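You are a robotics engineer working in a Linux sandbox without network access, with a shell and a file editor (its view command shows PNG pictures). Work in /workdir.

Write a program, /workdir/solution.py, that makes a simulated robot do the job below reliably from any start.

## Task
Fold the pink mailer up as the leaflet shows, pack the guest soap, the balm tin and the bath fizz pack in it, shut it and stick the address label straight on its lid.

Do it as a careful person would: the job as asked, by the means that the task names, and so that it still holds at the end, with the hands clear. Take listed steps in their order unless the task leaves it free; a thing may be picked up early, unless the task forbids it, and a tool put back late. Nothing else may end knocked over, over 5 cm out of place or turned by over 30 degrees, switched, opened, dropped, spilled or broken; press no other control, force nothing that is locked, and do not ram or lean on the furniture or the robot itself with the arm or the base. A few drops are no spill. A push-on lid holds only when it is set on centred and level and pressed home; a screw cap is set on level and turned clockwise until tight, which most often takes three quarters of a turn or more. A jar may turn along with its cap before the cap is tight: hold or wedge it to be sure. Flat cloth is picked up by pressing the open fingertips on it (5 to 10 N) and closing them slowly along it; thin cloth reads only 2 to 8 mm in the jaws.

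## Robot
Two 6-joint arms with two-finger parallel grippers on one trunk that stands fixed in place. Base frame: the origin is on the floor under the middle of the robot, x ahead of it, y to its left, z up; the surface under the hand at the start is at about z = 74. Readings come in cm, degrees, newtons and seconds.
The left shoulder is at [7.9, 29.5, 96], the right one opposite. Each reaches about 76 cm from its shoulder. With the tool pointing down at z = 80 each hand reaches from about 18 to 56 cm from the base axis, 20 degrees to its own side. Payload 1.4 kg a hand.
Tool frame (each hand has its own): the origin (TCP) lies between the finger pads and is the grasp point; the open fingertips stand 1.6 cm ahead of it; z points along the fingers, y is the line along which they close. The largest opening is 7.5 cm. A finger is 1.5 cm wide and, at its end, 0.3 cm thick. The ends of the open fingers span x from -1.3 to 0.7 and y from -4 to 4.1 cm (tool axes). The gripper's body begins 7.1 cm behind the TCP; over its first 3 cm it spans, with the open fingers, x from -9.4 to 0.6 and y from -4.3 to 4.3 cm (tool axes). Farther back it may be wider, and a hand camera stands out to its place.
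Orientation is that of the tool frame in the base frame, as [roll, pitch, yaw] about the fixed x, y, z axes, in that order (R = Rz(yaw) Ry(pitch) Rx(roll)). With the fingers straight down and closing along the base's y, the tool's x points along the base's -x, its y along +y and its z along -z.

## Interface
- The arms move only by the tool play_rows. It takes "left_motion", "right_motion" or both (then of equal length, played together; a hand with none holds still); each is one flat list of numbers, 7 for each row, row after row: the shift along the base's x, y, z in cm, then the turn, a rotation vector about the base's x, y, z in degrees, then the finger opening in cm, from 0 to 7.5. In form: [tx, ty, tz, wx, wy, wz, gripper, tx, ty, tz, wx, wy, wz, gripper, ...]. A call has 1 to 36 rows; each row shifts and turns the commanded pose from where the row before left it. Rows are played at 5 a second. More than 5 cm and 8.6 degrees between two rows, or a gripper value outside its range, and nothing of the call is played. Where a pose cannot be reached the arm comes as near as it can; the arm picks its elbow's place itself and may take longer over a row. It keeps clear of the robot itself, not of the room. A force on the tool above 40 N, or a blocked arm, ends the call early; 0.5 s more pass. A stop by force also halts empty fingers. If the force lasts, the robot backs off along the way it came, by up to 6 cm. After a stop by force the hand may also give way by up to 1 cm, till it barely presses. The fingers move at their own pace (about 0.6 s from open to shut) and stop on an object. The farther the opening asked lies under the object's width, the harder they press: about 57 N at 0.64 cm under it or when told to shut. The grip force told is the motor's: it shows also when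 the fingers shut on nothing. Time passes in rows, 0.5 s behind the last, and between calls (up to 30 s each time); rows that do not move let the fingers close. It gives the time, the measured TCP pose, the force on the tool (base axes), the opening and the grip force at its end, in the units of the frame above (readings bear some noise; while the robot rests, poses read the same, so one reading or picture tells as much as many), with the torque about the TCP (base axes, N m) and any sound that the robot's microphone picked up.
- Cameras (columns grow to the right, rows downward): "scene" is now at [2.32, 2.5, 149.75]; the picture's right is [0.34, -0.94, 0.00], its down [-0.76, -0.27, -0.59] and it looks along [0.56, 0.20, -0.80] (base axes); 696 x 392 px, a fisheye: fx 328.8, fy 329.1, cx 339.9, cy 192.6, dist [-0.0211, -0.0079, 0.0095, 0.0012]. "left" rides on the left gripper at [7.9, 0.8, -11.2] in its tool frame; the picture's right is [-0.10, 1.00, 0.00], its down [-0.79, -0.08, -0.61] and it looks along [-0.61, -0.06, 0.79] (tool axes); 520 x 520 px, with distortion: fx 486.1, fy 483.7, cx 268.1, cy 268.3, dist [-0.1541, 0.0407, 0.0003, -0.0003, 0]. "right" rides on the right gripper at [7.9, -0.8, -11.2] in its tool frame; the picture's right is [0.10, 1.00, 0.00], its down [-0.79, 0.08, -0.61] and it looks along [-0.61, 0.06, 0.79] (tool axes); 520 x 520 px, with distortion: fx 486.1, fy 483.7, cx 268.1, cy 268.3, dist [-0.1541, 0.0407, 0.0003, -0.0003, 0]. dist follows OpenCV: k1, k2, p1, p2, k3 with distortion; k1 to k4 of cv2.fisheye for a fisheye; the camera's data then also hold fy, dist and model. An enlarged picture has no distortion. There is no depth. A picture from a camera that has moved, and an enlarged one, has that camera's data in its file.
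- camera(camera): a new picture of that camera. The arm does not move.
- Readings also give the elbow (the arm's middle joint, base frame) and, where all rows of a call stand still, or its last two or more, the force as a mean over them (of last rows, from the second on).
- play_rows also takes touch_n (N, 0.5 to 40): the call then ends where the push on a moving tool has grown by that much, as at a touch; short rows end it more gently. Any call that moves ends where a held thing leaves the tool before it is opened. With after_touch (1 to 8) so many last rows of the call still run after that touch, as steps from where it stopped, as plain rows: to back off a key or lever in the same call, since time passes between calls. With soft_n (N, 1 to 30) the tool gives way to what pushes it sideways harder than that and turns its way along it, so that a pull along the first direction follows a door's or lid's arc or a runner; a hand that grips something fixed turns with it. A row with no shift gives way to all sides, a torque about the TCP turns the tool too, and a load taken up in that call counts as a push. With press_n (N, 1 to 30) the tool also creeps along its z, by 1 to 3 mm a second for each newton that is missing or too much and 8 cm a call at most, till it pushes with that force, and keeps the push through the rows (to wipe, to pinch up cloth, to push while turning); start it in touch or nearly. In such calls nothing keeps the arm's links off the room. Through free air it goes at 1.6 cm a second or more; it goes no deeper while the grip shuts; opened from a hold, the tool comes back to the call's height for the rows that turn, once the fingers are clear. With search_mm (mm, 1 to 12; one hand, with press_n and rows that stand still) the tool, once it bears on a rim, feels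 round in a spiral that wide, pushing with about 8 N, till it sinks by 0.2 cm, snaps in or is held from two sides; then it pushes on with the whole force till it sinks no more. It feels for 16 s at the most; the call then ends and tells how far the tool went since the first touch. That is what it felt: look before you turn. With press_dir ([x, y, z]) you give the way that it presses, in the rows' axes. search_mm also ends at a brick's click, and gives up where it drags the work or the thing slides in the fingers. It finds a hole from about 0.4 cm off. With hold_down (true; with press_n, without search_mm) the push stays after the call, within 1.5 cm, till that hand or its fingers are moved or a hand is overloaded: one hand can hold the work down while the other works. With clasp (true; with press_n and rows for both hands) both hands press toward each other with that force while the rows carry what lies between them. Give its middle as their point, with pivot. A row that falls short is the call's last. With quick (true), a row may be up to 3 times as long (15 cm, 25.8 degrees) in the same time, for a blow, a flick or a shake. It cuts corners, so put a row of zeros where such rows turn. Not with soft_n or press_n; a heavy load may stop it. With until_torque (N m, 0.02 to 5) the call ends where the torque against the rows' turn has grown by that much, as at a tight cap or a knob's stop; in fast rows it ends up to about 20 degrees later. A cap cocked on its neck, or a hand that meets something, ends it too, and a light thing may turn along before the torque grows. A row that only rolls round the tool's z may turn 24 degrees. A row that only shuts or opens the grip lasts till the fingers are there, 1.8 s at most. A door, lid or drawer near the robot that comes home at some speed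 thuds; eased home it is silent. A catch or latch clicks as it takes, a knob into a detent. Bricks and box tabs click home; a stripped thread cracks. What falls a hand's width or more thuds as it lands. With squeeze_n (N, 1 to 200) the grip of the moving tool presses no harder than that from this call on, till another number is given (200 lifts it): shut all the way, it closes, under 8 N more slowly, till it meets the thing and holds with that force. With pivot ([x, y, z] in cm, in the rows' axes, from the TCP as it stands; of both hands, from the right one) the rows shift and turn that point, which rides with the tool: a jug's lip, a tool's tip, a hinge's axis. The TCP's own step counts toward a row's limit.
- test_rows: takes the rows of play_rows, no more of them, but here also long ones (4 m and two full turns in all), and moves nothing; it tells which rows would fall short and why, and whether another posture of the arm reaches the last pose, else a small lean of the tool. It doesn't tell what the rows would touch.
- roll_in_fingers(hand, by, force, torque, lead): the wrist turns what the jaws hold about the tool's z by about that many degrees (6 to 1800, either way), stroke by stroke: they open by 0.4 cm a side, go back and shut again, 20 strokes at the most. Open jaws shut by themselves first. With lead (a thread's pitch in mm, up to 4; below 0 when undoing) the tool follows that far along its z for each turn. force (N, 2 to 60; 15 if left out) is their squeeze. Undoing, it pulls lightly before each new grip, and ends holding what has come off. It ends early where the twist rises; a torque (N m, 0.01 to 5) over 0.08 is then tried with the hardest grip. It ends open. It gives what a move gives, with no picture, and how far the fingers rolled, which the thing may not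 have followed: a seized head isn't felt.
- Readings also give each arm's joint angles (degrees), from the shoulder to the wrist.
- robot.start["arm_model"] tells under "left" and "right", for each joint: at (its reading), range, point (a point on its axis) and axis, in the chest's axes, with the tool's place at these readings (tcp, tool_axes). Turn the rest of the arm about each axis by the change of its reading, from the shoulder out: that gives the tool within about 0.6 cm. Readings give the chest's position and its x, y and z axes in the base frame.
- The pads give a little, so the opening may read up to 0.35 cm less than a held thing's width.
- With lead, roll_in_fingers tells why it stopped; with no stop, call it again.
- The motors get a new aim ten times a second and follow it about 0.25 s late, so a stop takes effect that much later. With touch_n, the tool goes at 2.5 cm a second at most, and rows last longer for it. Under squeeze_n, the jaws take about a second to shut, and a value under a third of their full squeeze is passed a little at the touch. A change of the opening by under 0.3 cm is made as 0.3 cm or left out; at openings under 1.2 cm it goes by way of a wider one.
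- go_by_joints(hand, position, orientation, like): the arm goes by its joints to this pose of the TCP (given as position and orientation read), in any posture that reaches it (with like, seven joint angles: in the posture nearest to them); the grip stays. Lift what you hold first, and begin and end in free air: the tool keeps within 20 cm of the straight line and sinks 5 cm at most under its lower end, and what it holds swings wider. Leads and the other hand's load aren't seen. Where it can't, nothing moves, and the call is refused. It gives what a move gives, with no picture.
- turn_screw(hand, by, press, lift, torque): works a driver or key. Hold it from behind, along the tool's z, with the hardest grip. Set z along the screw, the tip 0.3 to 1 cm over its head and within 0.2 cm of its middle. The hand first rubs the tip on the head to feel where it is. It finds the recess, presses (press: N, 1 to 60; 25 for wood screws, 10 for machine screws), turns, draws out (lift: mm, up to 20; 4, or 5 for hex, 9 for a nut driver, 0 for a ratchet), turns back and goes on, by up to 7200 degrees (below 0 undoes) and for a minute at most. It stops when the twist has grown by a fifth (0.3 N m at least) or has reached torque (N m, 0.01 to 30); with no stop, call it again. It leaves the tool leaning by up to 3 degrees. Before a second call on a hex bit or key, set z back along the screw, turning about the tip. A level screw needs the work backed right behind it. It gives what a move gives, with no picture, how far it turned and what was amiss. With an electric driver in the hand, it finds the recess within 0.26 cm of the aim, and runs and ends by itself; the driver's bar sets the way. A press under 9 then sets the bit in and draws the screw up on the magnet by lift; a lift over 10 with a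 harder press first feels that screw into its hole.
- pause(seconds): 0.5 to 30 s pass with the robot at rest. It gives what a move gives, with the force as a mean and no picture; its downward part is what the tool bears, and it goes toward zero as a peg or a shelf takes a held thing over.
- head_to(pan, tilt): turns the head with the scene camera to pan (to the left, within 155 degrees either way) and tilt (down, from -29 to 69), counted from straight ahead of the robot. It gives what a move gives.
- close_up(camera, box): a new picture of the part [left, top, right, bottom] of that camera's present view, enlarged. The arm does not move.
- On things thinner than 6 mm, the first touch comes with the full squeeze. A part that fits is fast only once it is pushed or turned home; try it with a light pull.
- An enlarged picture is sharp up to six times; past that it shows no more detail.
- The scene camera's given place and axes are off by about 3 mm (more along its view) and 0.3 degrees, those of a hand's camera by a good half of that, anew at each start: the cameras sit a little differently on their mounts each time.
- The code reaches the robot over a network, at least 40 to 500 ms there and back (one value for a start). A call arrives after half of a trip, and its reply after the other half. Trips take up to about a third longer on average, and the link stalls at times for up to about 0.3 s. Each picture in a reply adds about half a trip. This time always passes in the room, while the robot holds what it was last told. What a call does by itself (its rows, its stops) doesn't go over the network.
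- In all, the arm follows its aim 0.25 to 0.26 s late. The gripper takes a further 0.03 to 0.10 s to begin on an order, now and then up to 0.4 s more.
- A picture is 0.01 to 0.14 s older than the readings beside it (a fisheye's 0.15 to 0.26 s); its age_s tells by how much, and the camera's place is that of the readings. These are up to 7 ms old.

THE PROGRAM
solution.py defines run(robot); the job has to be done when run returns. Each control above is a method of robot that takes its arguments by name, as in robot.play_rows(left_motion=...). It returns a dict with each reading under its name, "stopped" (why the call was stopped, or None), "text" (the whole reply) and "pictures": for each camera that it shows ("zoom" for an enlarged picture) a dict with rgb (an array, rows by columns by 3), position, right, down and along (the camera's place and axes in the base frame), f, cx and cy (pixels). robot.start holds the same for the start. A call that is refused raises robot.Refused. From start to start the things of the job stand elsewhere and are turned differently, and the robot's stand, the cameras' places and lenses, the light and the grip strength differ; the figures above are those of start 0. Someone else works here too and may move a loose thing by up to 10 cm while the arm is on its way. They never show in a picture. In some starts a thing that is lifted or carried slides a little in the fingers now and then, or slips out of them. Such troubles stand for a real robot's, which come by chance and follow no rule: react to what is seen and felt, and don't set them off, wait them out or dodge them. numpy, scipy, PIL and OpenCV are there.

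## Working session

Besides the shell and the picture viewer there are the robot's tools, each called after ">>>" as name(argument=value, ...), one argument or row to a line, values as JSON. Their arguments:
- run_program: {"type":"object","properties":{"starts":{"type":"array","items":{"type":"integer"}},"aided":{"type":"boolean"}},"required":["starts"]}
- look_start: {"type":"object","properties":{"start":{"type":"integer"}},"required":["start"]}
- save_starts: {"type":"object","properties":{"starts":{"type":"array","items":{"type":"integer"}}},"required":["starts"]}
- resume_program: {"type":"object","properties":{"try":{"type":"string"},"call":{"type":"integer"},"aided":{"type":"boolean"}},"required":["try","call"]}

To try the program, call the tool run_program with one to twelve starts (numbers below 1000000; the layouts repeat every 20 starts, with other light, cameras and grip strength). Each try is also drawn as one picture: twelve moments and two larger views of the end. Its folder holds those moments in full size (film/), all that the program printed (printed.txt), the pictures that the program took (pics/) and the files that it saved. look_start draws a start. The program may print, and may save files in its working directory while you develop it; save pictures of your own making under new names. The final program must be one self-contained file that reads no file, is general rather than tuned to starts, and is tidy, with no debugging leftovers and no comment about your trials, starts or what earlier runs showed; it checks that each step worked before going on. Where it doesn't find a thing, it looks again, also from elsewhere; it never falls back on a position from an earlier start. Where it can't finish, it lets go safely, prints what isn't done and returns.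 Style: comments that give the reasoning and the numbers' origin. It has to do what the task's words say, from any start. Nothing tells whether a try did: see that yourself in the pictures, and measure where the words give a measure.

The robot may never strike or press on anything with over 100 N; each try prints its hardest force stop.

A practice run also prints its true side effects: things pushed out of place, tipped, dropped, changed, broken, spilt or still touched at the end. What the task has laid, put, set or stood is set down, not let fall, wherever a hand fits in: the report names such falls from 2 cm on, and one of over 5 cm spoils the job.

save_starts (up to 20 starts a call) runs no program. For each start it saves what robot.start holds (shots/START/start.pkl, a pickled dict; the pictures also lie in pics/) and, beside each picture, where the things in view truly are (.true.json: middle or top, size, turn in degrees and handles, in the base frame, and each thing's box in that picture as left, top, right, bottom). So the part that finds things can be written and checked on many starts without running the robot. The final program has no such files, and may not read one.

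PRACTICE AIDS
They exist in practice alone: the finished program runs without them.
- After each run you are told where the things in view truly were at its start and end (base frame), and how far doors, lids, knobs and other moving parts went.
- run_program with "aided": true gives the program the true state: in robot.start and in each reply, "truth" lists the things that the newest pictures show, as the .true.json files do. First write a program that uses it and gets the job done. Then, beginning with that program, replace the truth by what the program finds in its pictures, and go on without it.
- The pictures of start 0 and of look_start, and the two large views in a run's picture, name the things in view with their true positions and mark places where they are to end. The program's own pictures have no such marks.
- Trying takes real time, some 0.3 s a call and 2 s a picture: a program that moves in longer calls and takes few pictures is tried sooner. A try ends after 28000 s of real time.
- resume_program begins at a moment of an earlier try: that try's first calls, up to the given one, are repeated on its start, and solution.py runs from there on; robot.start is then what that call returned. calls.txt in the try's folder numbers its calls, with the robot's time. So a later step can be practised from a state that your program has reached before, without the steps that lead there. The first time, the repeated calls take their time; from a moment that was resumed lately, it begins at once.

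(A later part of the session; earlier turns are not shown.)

>>> run_program(
  starts=[0,4,13,14,16,17,18],
  aided=true,
)

```text
start 0: the program ran to its end; ended at 825 s after 397 calls; force stops 0; side effects: none; picture: runs/107_start0/film.png
truly, at the start (base frame, cm): pink mailer middle [34.4, -7.5, 74.1], turned -92.0 degrees; guest soap middle [44.9, 43.3, 75.9], turned -178.0 degrees; pink mailer inside top [34.8, -7.5, 74.3], turned -92.0 degrees; balm tin middle [45.1, 35.5, 75.8], turned -178.0 degrees; bath fizz pack middle [45.4, 27.7, 76.0], turned -178.0 degrees; address label middle [45.2, -35.6, 81.5], turned -78.0 degrees; pink mailer front wall middle [26.2, -7.2, 74.1], turned to 0.0 degrees (shut 90.0, open 0.0); pink mailer left inner wall middle [35.1, 9.9, 74.1], turned to 0.0 degrees (shut 90.0, open 0.0); pink mailer right front ear middle [25.9, -18.1, 74.1], turned to -0.0 degrees (shut 90.0, open 0.0); pink mailer left wall top middle [35.0, 7.0, 74.1], turned to 0.0 degrees (shut 90.0, open 0.0); pink mailer left front ear middle [26.7, 3.8, 74.1], turned to -0.0 degrees (shut 90.0, open 0.0); gift board middle [45.1, 35.5, 74.4], turned -178.0 degrees; pink mailer right outer wall middle [34.0, -19.0, 74.1], turned to -0.0 degrees (shut 90.0, open 0.0); pink mailer left outer wall middle [34.9, 4.0, 74.1], turned to -0.0 degrees (shut 90.0, open 0.0); pink mailer right wall top middle [33.9, -22.0, 74.1], turned to 0.0 degrees (shut 90.0, open 0.0); pink mailer back wall middle [42.8, -7.8, 74.1], turned to -0.0 degrees (shut 90.0, open 0.0)
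truly, at the end (base frame, cm): pink mailer middle [48.8, 2.8, 74.1], turned -87.0 degrees; address label middle [50.1, 1.0, 79.4], turned -89.0 degrees; label feeder middle [48.9, -34.8, 77.7], turned -78.0 degrees
truly, parts that move: pink mailer front wall turns from 90 (shut) to 0 (open) degrees: 0 at the start, 0 to 143.5 on the way, 89.2 at the end; pink mailer left inner wall turns from 90 (shut) to 0 (open) degrees: 0 at the start, 0 to 104.8 on the way, 98.4 at the end; pink mailer right front ear turns from 90 (shut) to 0 (open) degrees: -0 at the start, -20.2 to 167.9 on the way, 89.5 at the end; pink mailer left wall top turns from 90 (shut) to 0 (open) degrees: 0 at the start, 0 to 97.2 on the way, 80.7 at the end; pink mailer left front ear turns from 90 (shut) to 0 (open) degrees: -0 at the start, -20.2 to 170.4 on the way, 89.5 at the end; pink mailer right outer wall turns from 90 (shut) to 0 (open) degrees: -0 at the start, -1.4 to 90.5 on the way, 89.5 at the end; pink mailer left outer wall turns from 90 (shut) to 0 (open) degrees: -0 at the start, -0.8 to 90.5 on the way, 89.5 at the end; pink mailer right wall top turns from 90 (shut) to 0 (open) degrees: 0 at the start, -0.7 to 99.3 on the way, 81.7 at the end

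start 4: the program ran to its end; ended at 771 s after 373 calls; force stops 0; side effects: none; picture: runs/107_start4/film.png
truly, at the start (base frame, cm): pink mailer middle [32.5, -13.1, 74.1], turned -60.0 degrees; guest soap middle [52.5, 33.3, 75.9], turned 112.0 degrees; pink mailer inside top [32.8, -12.9, 74.3], turned -60.0 degrees; balm tin middle [45.3, 30.4, 75.8], turned 112.0 degrees; bath fizz pack middle [38.0, 27.5, 76.0], turned 112.0 degrees; pink mailer left back ear middle [34.1, 0.5, 74.1], turned to 0.0 degrees (shut 90.0, open 0.0); pink mailer left inner wall middle [23.8, 2.0, 74.1], turned to 0.0 degrees (shut 90.0, open 0.0); pink mailer left wall top middle [25.2, -0.6, 74.1], turned to 0.0 degrees (shut 90.0, open 0.0); pink mailer left lid wing middle [42.0, 3.5, 74.1], turned to 0.0 degrees (shut 90.0, open 0.0); pink mailer left outer wall middle [26.7, -3.1, 74.1], turned to -0.0 degrees (shut 90.0, open 0.0); pink mailer left front ear middle [19.9, -7.7, 74.1], turned to -0.0 degrees (shut 90.0, open 0.0); pink mailer front wall middle [25.3, -17.2, 74.1], turned to 0.0 degrees (shut 90.0, open 0.0); gift board middle [45.3, 30.4, 74.4], turned 112.0 degrees; pink mailer back wall middle [39.7, -9.0, 74.1], turned to -0.0 degrees (shut 90.0, open 0.0); pink mailer lid middle [46.7, -4.9, 74.1], turned to -0.0 degrees (shut 90.0, open 0.0); pink mailer right front ear middle [30.9, -26.7, 74.1], turned to -0.0 degrees (shut 90.0, open 0.0)
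truly, at the end (base frame, cm): pink mailer middle [49.5, 1.3, 74.1], turned -90.0 degrees; address label middle [50.9, -0.6, 79.5], turned -94.0 degrees; label feeder middle [45.8, -44.6, 77.7], turned -84.0 degrees
truly, parts that move: pink mailer left back ear turns from 90 (shut) to 0 (open) degrees: 0 at the start, 0 to 172 on the way, 89.5 at the end; pink mailer left inner wall turns from 90 (shut) to 0 (open) degrees: 0 at the start, -0.1 to 110.7 on the way, 100 at the end; pink mailer left wall top turns from 90 (shut) to 0 (open) degrees: 0 at the start, -0.2 to 87 on the way, 79.1 at the end; pink mailer left lid wing turns from 90 (shut) to 0 (open) degrees: 0 at the start, 0 to 148.4 on the way, 88.8 at the end; pink mailer left outer wall turns from 90 (shut) to 0 (open) degrees: -0 at the start, -1.4 to 90.5 on the way, 89.6 at the end; pink mailer left front ear turns from 90 (shut) to 0 (open) degrees: -0 at the start, -9.8 to 165 on the way, 89.5 at the end; pink mailer front wall turns from 90 (shut) to 0 (open) degrees: 0 at the start, 0 to 139.4 on the way, 89.2 at the end; pink mailer back wall turns from 90 (shut) to 0 (open) degrees: -0 at the start, -0 to 91.4 on the way, 91.3 at the end

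start 13: the program ran to its end; ended at 812 s after 371 calls; force stops 2, the hardest at 42 N; side effects: none; picture: runs/107_start13/film.png
truly, at the start (base frame, cm): pink mailer middle [45.2, -1.7, 74.1], turned -135.0 degrees; guest soap middle [36.7, 27.8, 75.9], turned -78.0 degrees; pink mailer inside top [45.5, -2.0, 74.3], turned -135.0 degrees; balm tin middle [44.3, 29.5, 75.8], turned -78.0 degrees; bath fizz pack middle [51.9, 31.2, 76.0], turned -78.0 degrees; address label middle [44.4, -39.2, 81.5], turned -105.0 degrees; gift board middle [44.3, 29.5, 74.4], turned -78.0 degrees; pink mailer left front ear middle [47.2, 11.8, 74.1], turned to -0.0 degrees (shut 90.0, open 0.0); pink mailer front wall middle [39.3, 4.1, 74.1], turned to 0.0 degrees (shut 90.0, open 0.0); pink mailer right front ear middle [31.7, -3.7, 74.1], turned to -0.0 degrees (shut 90.0, open 0.0); pink mailer right inner wall middle [32.9, -14.0, 74.1], turned to 0.0 degrees (shut 90.0, open 0.0); pink mailer right wall top middle [35.0, -12.0, 74.1], turned to 0.0 degrees (shut 90.0, open 0.0); pink mailer left outer wall middle [53.3, 6.4, 74.1], turned to -0.0 degrees (shut 90.0, open 0.0); pink mailer right outer wall middle [37.1, -9.9, 74.1], turned to -0.0 degrees (shut 90.0, open 0.0); pink mailer left wall top middle [55.4, 8.6, 74.1], turned to 0.0 degrees (shut 90.0, open 0.0); pink mailer left inner wall middle [57.5, 10.6, 74.1], turned to 0.0 degrees (shut 90.0, open 0.0)
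truly, at the end (base frame, cm): pink mailer middle [42.0, -3.6, 74.1], turned -89.0 degrees; guest soap middle [45.3, -5.9, 75.4], turned -87.0 degrees; pink mailer inside top [42.4, -3.6, 74.3], turned -89.0 degrees; balm tin middle [38.0, 27.5, 75.8], turned -77.0 degrees; bath fizz pack middle [43.5, -0.1, 75.5], turned 0.0 degrees; address label middle [44.4, -39.2, 81.5], turned -105.0 degrees; label feeder middle [48.1, -40.2, 77.7], turned -105.0 degrees; gift board middle [44.4, 29.5, 74.4], turned -78.0 degrees; pink mailer right lid wing middle [48.0, -13.1, 85.1], turned to 0.0 degrees (shut 90.0, open 0.0); pink mailer right wall top middle [42.1, -12.1, 79.5], turned to 82.2 degrees (shut 90.0, open 0.0); pink mailer right front ear middle [38.9, -12.2, 76.7], turned to 89.5 degrees (shut 90.0, open 0.0); pink mailer right outer wall middle [42.1, -12.5, 76.8], turned to 89.5 degrees (shut 90.0, open 0.0); pink mailer right inner wall middle [42.1, -11.7, 76.9], turned to 96.9 degrees (shut 90.0, open 0.0)
truly, parts that move: pink mailer left front ear turns from 90 (shut) to 0 (open) degrees: -0 at the start, -25.8 to 162.4 on the way, 89.5 at the end; pink mailer front wall turns from 90 (shut) to 0 (open) degrees: 0 at the start, 0 to 146.7 on the way, 89.3 at the end; pink mailer right front ear turns from 90 (shut) to 0 (open) degrees: -0 at the start, -27.9 to 164.1 on the way, 89.5 at the end; pink mailer right inner wall turns from 90 (shut) to 0 (open) degrees: 0 at the start, 0 to 101.7 on the way, 96.9 at the end; pink mailer right wall top turns from 90 (shut) to 0 (open) degrees: 0 at the start, -0.1 to 99.2 on the way, 82.2 at the end; pink mailer left outer wall turns from 90 (shut) to 0 (open) degrees: -0 at the start, -1 to 90.5 on the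 way, 89.5 at the end; pink mailer right outer wall turns from 90 (shut) to 0 (open) degrees: -0 at the start, -1 to 90.5 on the way, 89.5 at the end; pink mailer left wall top turns from 90 (shut) to 0 (open) degrees: 0 at the start, -0.3 to 99 on the way, 82.8 at the end

start 14: the program ran to its end; ended at 891 s after 410 calls; force stops 0; side effects: none; picture: runs/107_start14/film.png
truly, at the start (base frame, cm): pink mailer middle [32.1, -3.3, 74.1], turned -94.0 degrees; guest soap middle [58.9, 26.4, 75.9], turned 124.0 degrees; pink mailer inside top [32.5, -3.3, 74.3], turned -94.0 degrees; balm tin middle [52.5, 22.0, 75.8], turned 124.0 degrees; bath fizz pack middle [46.0, 17.6, 76.0], turned 124.0 degrees; address label middle [44.8, -42.6, 81.5], turned -93.0 degrees; pink mailer right outer wall middle [31.2, -14.8, 74.1], turned to -0.0 degrees (shut 90.0, open 0.0); pink mailer right wall top middle [31.0, -17.7, 74.1], turned to 0.0 degrees (shut 90.0, open 0.0); pink mailer right inner wall middle [30.7, -20.7, 74.1], turned to 0.0 degrees (shut 90.0, open 0.0); pink mailer right front ear middle [23.1, -13.6, 74.1], turned to -0.0 degrees (shut 90.0, open 0.0); pink mailer right back ear middle [39.4, -14.9, 74.1], turned to 0.0 degrees (shut 90.0, open 0.0); pink mailer front wall middle [23.9, -2.7, 74.1], turned to 0.0 degrees (shut 90.0, open 0.0); pink mailer back wall middle [40.4, -3.9, 74.1], turned to -0.0 degrees (shut 90.0, open 0.0); pink mailer right lid wing middle [47.9, -14.2, 74.1], turned to 0.0 degrees (shut 90.0, open 0.0); pink mailer lid middle [48.5, -4.6, 74.1], turned to -0.0 degrees (shut 90.0, open 0.0); pink mailer left outer wall middle [33.0, 8.2, 74.1], turned to -0.0 degrees (shut 90.0, open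 0.0)
truly, at the end (base frame, cm): pink mailer middle [47.8, -0.8, 74.1], turned -79.0 degrees; address label middle [49.4, -2.5, 79.5], turned -82.0 degrees; label feeder middle [48.6, -42.8, 77.7], turned -93.0 degrees; gift board middle [52.5, 22.0, 74.4], turned 124.0 degrees
truly, parts that move: pink mailer right outer wall turns from 90 (shut) to 0 (open) degrees: -0 at the start, -1.3 to 90.5 on the way, 89.5 at the end; pink mailer right wall top turns from 90 (shut) to 0 (open) degrees: 0 at the start, -1 to 99.1 on the way, 81.4 at the end; pink mailer right inner wall turns from 90 (shut) to 0 (open) degrees: 0 at the start, -0.9 to 99.7 on the way, 97.7 at the end; pink mailer right front ear turns from 90 (shut) to 0 (open) degrees: -0 at the start, -19.2 to 164 on the way, 89.5 at the end; pink mailer right back ear turns from 90 (shut) to 0 (open) degrees: 0 at the start, 0 to 170.6 on the way, 89.5 at the end; pink mailer front wall turns from 90 (shut) to 0 (open) degrees: 0 at the start, 0 to 143.1 on the way, 89.3 at the end; pink mailer back wall turns from 90 (shut) to 0 (open) degrees: -0 at the start, -0 to 91.3 on the way, 91.2 at the end; pink mailer right lid wing turns from 90 (shut) to 0 (open) degrees: 0 at the start, 0 to 147.3 on the way, 88.8 at the end

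start 16: the program ran to its end; ended at 825 s after 386 calls; force stops 0; side effects: none; picture: runs/107_start16/film.png
truly, at the start (base frame, cm): pink mailer middle [28.2, -8.1, 74.1], turned -84.0 degrees; guest soap middle [35.1, 32.8, 75.9], turned -104.0 degrees; pink mailer inside top [28.6, -8.0, 74.3], turned -84.0 degrees; balm tin middle [42.7, 30.9, 75.8], turned -104.0 degrees; bath fizz pack middle [50.3, 29.0, 76.0], turned -104.0 degrees; pink mailer back wall middle [36.5, -7.1, 74.1], turned to -0.0 degrees (shut 90.0, open 0.0); gift board middle [42.7, 30.9, 74.4], turned -104.0 degrees; pink mailer right back ear middle [37.6, -18.0, 74.1], turned to 0.0 degrees (shut 90.0, open 0.0); pink mailer right outer wall middle [29.5, -19.5, 74.1], turned to -0.0 degrees (shut 90.0, open 0.0); pink mailer left back ear middle [35.1, 3.7, 74.1], turned to 0.0 degrees (shut 90.0, open 0.0); pink mailer front wall middle [20.0, -9.0, 74.1], turned to 0.0 degrees (shut 90.0, open 0.0); pink mailer lid middle [44.6, -6.2, 74.1], turned to -0.0 degrees (shut 90.0, open 0.0); pink mailer left outer wall middle [26.9, 3.4, 74.1], turned to -0.0 degrees (shut 90.0, open 0.0); pink mailer right wall top middle [29.9, -22.5, 74.1], turned to 0.0 degrees (shut 90.0, open 0.0); pink mailer right lid wing middle [45.8, -15.8, 74.1], turned to 0.0 degrees (shut 90.0, open 0.0); pink mailer left wall top middle [26.6, 6.3, 74.1], turned to 0.0 degrees (shut 90.0, open 0.0)
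truly, at the end (base frame, cm): pink mailer middle [48.5, 1.5, 74.1], turned -89.0 degrees; address label middle [49.7, -0.6, 79.5], turned -90.0 degrees; label feeder middle [31.6, -40.2, 77.7], turned -64.0 degrees
truly, parts that move: pink mailer back wall turns from 90 (shut) to 0 (open) degrees: -0 at the start, -0 to 91.4 on the way, 91.3 at the end; pink mailer right back ear turns from 90 (shut) to 0 (open) degrees: 0 at the start, 0 to 171.8 on the way, 89.5 at the end; pink mailer right outer wall turns from 90 (shut) to 0 (open) degrees: -0 at the start, -2 to 90.5 on the way, 89.5 at the end; pink mailer left back ear turns from 90 (shut) to 0 (open) degrees: 0 at the start, 0 to 171.9 on the way, 89.5 at the end; pink mailer front wall turns from 90 (shut) to 0 (open) degrees: 0 at the start, 0 to 145.7 on the way, 89.2 at the end; pink mailer lid turns from 90 (shut) to 0 (open) degrees: -0 at the start, -4.7 to 91.2 on the way, 91.1 at the end; pink mailer left outer wall turns from 90 (shut) to 0 (open) degrees: -0 at the start, -1.3 to 90.5 on the way, 89.5 at the end; pink mailer right wall top turns from 90 (shut) to 0 (open) degrees: 0 at the start, -0.8 to 99.3 on the way, 81.7 at the end

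start 17: the program ran to its end; ended at 805 s after 387 calls; force stops 0; side effects: none; picture: runs/107_start17/film.png
truly, at the start (base frame, cm): pink mailer middle [35.4, -3.0, 74.1], turned -102.0 degrees; guest soap middle [37.2, 29.3, 75.9], turned -81.0 degrees; pink mailer inside top [35.8, -3.1, 74.3], turned -102.0 degrees; balm tin middle [44.9, 30.6, 75.8], turned -81.0 degrees; bath fizz pack middle [52.6, 31.8, 76.0], turned -81.0 degrees; address label middle [41.2, -44.3, 81.5], turned -120.0 degrees; pink mailer right front ear middle [25.2, -12.1, 74.1], turned to -0.0 degrees (shut 90.0, open 0.0); pink mailer front wall middle [27.4, -1.3, 74.1], turned to 0.0 degrees (shut 90.0, open 0.0); pink mailer right outer wall middle [33.1, -14.3, 74.1], turned to -0.0 degrees (shut 90.0, open 0.0); pink mailer right wall top middle [32.5, -17.2, 74.1], turned to 0.0 degrees (shut 90.0, open 0.0); pink mailer left inner wall middle [39.0, 14.0, 74.1], turned to 0.0 degrees (shut 90.0, open 0.0); pink mailer right inner wall middle [31.9, -20.1, 74.1], turned to 0.0 degrees (shut 90.0, open 0.0); gift board middle [44.9, 30.6, 74.4], turned -81.0 degrees; pink mailer left wall top middle [38.4, 11.1, 74.1], turned to 0.0 degrees (shut 90.0, open 0.0); pink mailer left front ear middle [29.7, 9.4, 74.1], turned to -0.0 degrees (shut 90.0, open 0.0); pink mailer left outer wall middle [37.8, 8.2, 74.1], turned to -0.0 degrees (shut 90.0, open 0.0)
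truly, at the end (base frame, cm): pink mailer middle [41.9, 0.3, 74.1], turned -110.0 degrees; pink mailer inside top [42.2, 0.2, 74.3], turned -110.0 degrees; address label middle [41.2, -44.3, 81.5], turned -120.0 degrees; label feeder middle [44.5, -46.1, 77.7], turned -120.0 degrees; pink mailer right inner wall middle [36.0, -16.1, 74.2], turned to -0.0 degrees (shut 90.0, open 0.0); pink mailer right wall top middle [37.0, -13.3, 74.2], turned to 0.0 degrees (shut 90.0, open 0.0); pink mailer left wall top middle [46.0, 11.8, 78.6], turned to 37.0 degrees (shut 90.0, open 0.0); pink mailer right outer wall middle [38.0, -10.5, 74.2], turned to 0.5 degrees (shut 90.0, open 0.0); pink mailer left front ear middle [41.6, 9.6, 76.9], turned to 85.8 degrees (shut 90.0, open 0.0); pink mailer right lid wing middle [51.0, -13.2, 82.1], turned to -1.5 degrees (shut 90.0, open 0.0); pink mailer left inner wall middle [45.2, 9.5, 80.0], turned to 67.6 degrees (shut 90.0, open 0.0)
truly, parts that move: pink mailer right front ear turns from 90 (shut) to 0 (open) degrees: -0 at the start, -22.5 to 169.6 on the way, 86.8 at the end; pink mailer front wall turns from 90 (shut) to 0 (open) degrees: 0 at the start, 0 to 144.3 on the way, 85.5 at the end; pink mailer right outer wall turns from 90 (shut) to 0 (open) degrees: -0 at the start, -0.1 to 5.7 on the way, 0.5 at the end; pink mailer right wall top turns from 90 (shut) to 0 (open) degrees: 0 at the start, 0 to 0.1 on the way, 0 at the end; pink mailer left inner wall turns from 90 (shut) to 0 (open) degrees: 0 at the start, 0 to 116.3 on the way, 67.6 at the end; pink mailer right inner wall turns from 90 (shut) to 0 (open) degrees: 0 at the start, -0.1 to 0 on the way, -0 at the end; pink mailer left wall top turns from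 90 (shut) to 0 (open) degrees: 0 at the start, 0 to 76.6 on the way, 37 at the end; pink mailer left front ear turns from 90 (shut) to 0 (open) degrees: -0 at the start, -22.5 to 170.4 on the way, 85.8 at the end

start 18: the program ran to its end; ended at 1026 s after 432 calls; force stops 0; side effects: none; picture: runs/107_start18/film.png
truly, at the start (base frame, cm): pink mailer middle [32.5, -9.6, 74.1], turned -64.0 degrees; guest soap middle [35.2, 19.8, 75.9], turned -41.0 degrees; pink mailer inside top [32.8, -9.5, 74.3], turned -64.0 degrees; balm tin middle [40.3, 25.7, 75.8], turned -41.0 degrees; bath fizz pack middle [45.4, 31.6, 76.0], turned -41.0 degrees; address label middle [42.5, -37.9, 81.5], turned -119.0 degrees; pink mailer front wall middle [25.1, -13.3, 74.1], turned to 0.0 degrees (shut 90.0, open 0.0); pink mailer left inner wall middle [24.7, 5.9, 74.1], turned to 0.0 degrees (shut 90.0, open 0.0); pink mailer left back ear middle [34.9, 3.8, 74.1], turned to 0.0 degrees (shut 90.0, open 0.0); pink mailer right outer wall middle [37.6, -19.9, 74.1], turned to -0.0 degrees (shut 90.0, open 0.0); pink mailer right front ear middle [30.0, -23.1, 74.1], turned to -0.0 degrees (shut 90.0, open 0.0); pink mailer left wall top middle [26.0, 3.3, 74.1], turned to 0.0 degrees (shut 90.0, open 0.0); pink mailer left outer wall middle [27.4, 0.7, 74.1], turned to -0.0 degrees (shut 90.0, open 0.0); pink mailer back wall middle [39.9, -5.9, 74.1], turned to -0.0 degrees (shut 90.0, open 0.0); pink mailer right wall top middle [38.9, -22.6, 74.1], turned to 0.0 degrees (shut 90.0, open 0.0); pink mailer left lid wing middle [43.0, 6.3, 74.1], turned to 0.0 degrees (shut 90.0, open 0.0)
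truly, at the end (base frame, cm): pink mailer middle [48.6, 3.7, 74.1], turned -88.0 degrees; address label middle [49.9, 1.4, 79.5], turned -86.0 degrees; label feeder middle [45.8, -39.8, 77.7], turned -119.0 degrees; gift board middle [40.3, 25.9, 74.4], turned -41.0 degrees; pink mailer left front ear middle [45.1, 12.0, 76.7], turned to 89.5 degrees (shut 90.0, open 0.0)
truly, parts that move: pink mailer front wall turns from 90 (shut) to 0 (open) degrees: 0 at the start, 0 to 152 on the way, 89.1 at the end; pink mailer left inner wall turns from 90 (shut) to 0 (open) degrees: 0 at the start, 0 to 98.4 on the way, 94.8 at the end; pink mailer left back ear turns from 90 (shut) to 0 (open) degrees: 0 at the start, 0 to 169 on the way, 89.5 at the end; pink mailer right outer wall turns from 90 (shut) to 0 (open) degrees: -0 at the start, -1.6 to 90.5 on the way, 89.5 at the end; pink mailer right front ear turns from 90 (shut) to 0 (open) degrees: -0 at the start, -49.4 to 165.1 on the way, 89.5 at the end; pink mailer left wall top turns from 90 (shut) to 0 (open) degrees: 0 at the start, 0 to 99.5 on the way, 84.4 at the end; pink mailer left outer wall turns from 90 (shut) to 0 (open) degrees: -0 at the start, -0.4 to 90.5 on the way, 89.5 at the end; pink mailer back wall turns from 90 (shut) to 0 (open) degrees: -0 at the start, -0 to 91.4 on the way, 91.4 at the end
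```

```bash
cd /workdir && cp -r dev dev_bak_107; sed -i 's/|nominal|confirm|== x_|/|nominal|best|confirm|== x_|/' S; ./S 107 | cut -c1-230 | uniq -c | cut -c6-; for r in 0 4 14 16 18; do grep "confirm.*label" runs/107_start$r/log.txt | tr -d '\n'; echo; done
```

```text
 1 #### 107_start0 <calibrate 33> <survey 42> <back_ears 85 LBe89 RBe91> <front 153 B31 F73 LFe87 RFe86> 
 1   !! 164 ['left hand out of reach, approached as far as the arm can: row 9 (row 9: the arm would meet the other arm; short by 0.5 cm and 0.0 degrees)']
 1   roll the left wall: a move ended early: the arm would meet the other arm
 1   !! 183 ['left hand out of reach, approached as far as the arm can: row 1 (row 1: the arm would meet the other arm; short by 1.0 cm and 7.0 degrees)']
 1   roll the left wall: a move ended early: the arm would meet the other arm
 1   roll the left wall: the tabs did not click
 1   SEE 208 [-0.5  0.2  0.3]
 1   roll the right wall: the side wall is not in the fingers
 1  <walls 252 B90 F88> <set_for_packing 257> <pack_all 302> <wing_left 326 Lw84> <wing_right 352 Rw83> 
 1   SEE 361 [ 0.3  0.1 -0.4] tuck:105>115
 1   lid 87
 1  <shut 373 Lw89 Lid91 Rw89 flap88> <label 396>
 1 #### 107_start13 <calibrate 33> <survey 42> <back_ears 120 LBe90 RBe88> <front 187 B32 F77 LFe85 RFe85> 
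 1   roll the left wall: the tabs did not click
 1   roll the right wall: the side wall is not in the fingers
 1   !! 266 ['stopped in row 5 (right hand): the force on the tool passed its limit at 42 N
 1   roll the right wall: a move ended early: stopped in row 5 (right hand): the force on the tool passed its limit at 42 N
 1   !! 285 ['stopped in row 6 (right hand): the force on the tool passed its limit at 40 N
 1   roll the right wall: a move ended early: stopped in row 6 (right hand): the force on the tool passed its limit at 40 N
 1  <walls 302 B89 F89 LFe90 RFe90> <set_for_packing 307> 
 5   pack the balm tin: the balm tin is not where it was
 1   <run_path>.Failed: could not pack the balm tin pack_all until
 1 
 1 #### 107_start14 <calibrate 33> <survey 42> <back_ears 84 LBe88 RBe87> 
 1   SEE 100 [ 0.2 -0.1  0.8] back:37>32
 1  <front 170 B41 F76 LFe89 RFe83> 
 1   roll the left wall: the tabs did not click
 1   roll the right wall: the side wall is not in the fingers
 1  <walls 252 B90 F88 RFe90> <set_for_packing 257> <pack_all 302> 
 1   !! 320 ['stopped in row 1 (left hand): the held thing left the tool; the commanded pose is now the measured one']
 1   SEE 326 [-0.5  0.2 -1.5]
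 1  <wing_left 338 Lw83> <wing_right 364 Rw85> 
 1   SEE 373 [-1.4 -0.2 -0.5] lid:6>0
 1   lid 87
 1  <shut 386 Lw89 Lid91 flap88> <label 409>
 1 #### 107_start16 <calibrate 33> <survey 42> <back_ears 94 LBe89 RBe89> <front 161 B34 F78 LFe85 RFe88> 
 1   roll the right wall: the tabs did not click
 1  <walls 229 B88 F88 LFe90> <set_for_packing 232> 
 1   route left 14.0 -0.1
 1   pack the balm tin: the balm tin is not where it was
 1  <pack_all 291> 
 1   SEE 304 [ 0.3  0.2 -0.3] left wing:56>62
 1  <wing_left 315 Lw84> <wing_right 341 Rw83> 
 1   SEE 350 [ 0.5  0.2 -0. ] tuck:124>115
 1   SEE 354 [ 0.4  0.2 -0. ] tuck:132>127
 1   lid 90
 1  <shut 362 Lw89 Lid91 Rw89 flap88> <label 385>
 1 #### 107_start17 <calibrate 33> <survey 42> <back_ears 95 LBe88 RBe90> <front 162 B34 F77 LFe87 RFe87> 
 1   !! 173 ['left hand out of reach, approached as far as the arm can: row 10 (row 10: the arm would meet the other arm; short by 1.5 cm and 2.0 degrees)']
 1   roll the left wall: a move ended early: the arm would meet the other arm
 1   SEE 178 [0.5 0.1 2.9]
 1   roll the left wall: the side wall is not in the fingers
 1   SEE 198 [ 0.1 -0.   0.9] front:69>85
 1   roll the left wall: the tabs did not click
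 1   SEE 224 [ 0.2  0.3 -0.9] front:69>85
 2   roll the left wall: the tabs did not click
 1   roll the side walls: could not roll the left wall
 3   roll the left wall: the tabs did not click
 1   SEE 336 [-0.1  0.2  0.6] right back ear:71>88
 1   roll the left wall: the tabs did not click
 1   SEE 355 [-0.1  0.2 -0.1] right back ear:68>88
 1   roll the left wall: the tabs did not click
 1   SEE 374 [-0.1  0.3  0.9] right back ear:65>88
 1   roll the side walls: could not roll the left wall
 1   SEE 378 [-0.1  0.1 -0.1] left inner:68>88 right back ear:70>88 left top:37>17
 1   SEE 380 [-0.1  0.1  0.1] right back ear:70>88
 1   roll the side walls: the right back ear is not in the fingers
 1   SEE 385 [-0.2  0.1  0.6] left inner:68>88 left top:37>17
 1   <run_path>.Failed: could not roll the side walls walls until
 1 
 1 #### 107_start18 <calibrate 33> <survey 42> <back_ears 94 LBe89 RBe92> <front 180 B34 F78 LFe88 RFe85> 
 1   SEE 189 [ 0.1 -0.1 -1.2] right back ear:114>91
 1   !! 191 ['left hand out of reach, approached as far as the arm can: row 10 (row 10: the arm would meet the other arm; short by 1.7 cm and 2.0 degrees)']
 1   roll the left wall: a move ended early: the arm would meet the other arm
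 1   !! 194 ['left hand out of reach, approached as far as the arm can: row 6 (row 6: the arm would meet the other arm; short by 1.2 cm and 0.0 degrees)']
 1   roll the side walls: a move ended early: the arm would meet the other arm
 1   !! 197 ['the right forearm leant on something, up to 5 N']
 1   roll the left wall: the side wall is not in the fingers
 1   roll the right wall: the tabs did not click
 1   SEE 276 [-0.1  0.1 -0.5] right inner:108>100
 1  <walls 286 B90 F90 RFe90> <set_for_packing 291> <pack_all 336> 
 1   SEE 349 [ 0.2  0.1 -2. ]
 1   SEE 357 [ 0.3  0.  -2. ]
 1  <wing_left 360 Lw84> 
 1   SEE 375 [ 0.1 -0.2  2.3]
 1  <wing_right 386 Rw84> 
 1   SEE 398 [ 0.5  0.1 -1. ]
 1   lid 87
 1  <shut 406 Lw89 Lid91 flap88> 
 1   SEE 414 [-0.3 -0.3  3. ]
 1   SEE 416 [-0.3 -0.2  1.8]
 1  <label 431>
 1 #### 107_start4 <calibrate 33> <survey 42> <back_ears 102 LBe89 RBe88> <front 172 B33 F73 LFe84 RFe88> <walls 227 B88 F88 LFe90> <set_for_packing 230> 
 1   SEE 254 [ 0.5  0.1 -1.2]
 1  <pack_all 275> 
 1   SEE 290 [ 0.3  0.2 -2.9] left wing:58>64
 1   SEE 298 [ 0.3  0.1 -1.9]
 1   SEE 301 [ 0.5  0.1 -1.4]
 1  <wing_left 301 Lw84> 
 1   SEE 303 [ 0.5 -0.  -1.4]
 1   SEE 325 [ 0.3 -0.   2.6]
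 1   SEE 328 [0.6 0.1 0.8]
 1  <wing_right 328 Rw83> 
 1   SEE 330 [0.5 0.1 0.8]
 1   SEE 337 [ 0.6  0.  -0.7] tuck:92>115
 1   SEE 341 [ 0.6 -0.1 -0.2]
 1   lid 90
 1  <shut 349 Lw89 Lid91 Rw89 flap88> 
 1   SEE 367 [ 0.5  0.  -0.2]
 1  <label 372>
   confirm 382 label [-0.7  0.1  0.5  0. ]   confirm 396 label [ 0.9 -0.1  0.  -2.5]
   confirm 358 label [-0.7  0.1  0.4  0.8]   confirm 372 label [ 1.1 -0.2  0.  -4. ]
   confirm 395 label [-0.6 -0.1  0.4  1.3]   confirm 409 label [ 1.2 -0.2  0.  -4. ]
   confirm 371 label [-0.  -0.8  0.1 -1.3]   confirm 385 label [ 0.9 -0.4  0.  -0.5]
   confirm 417 label [-1.1 -0.1  0.8  0. ]   confirm 431 label [ 1.1 -0.5  0.   1. ]
```

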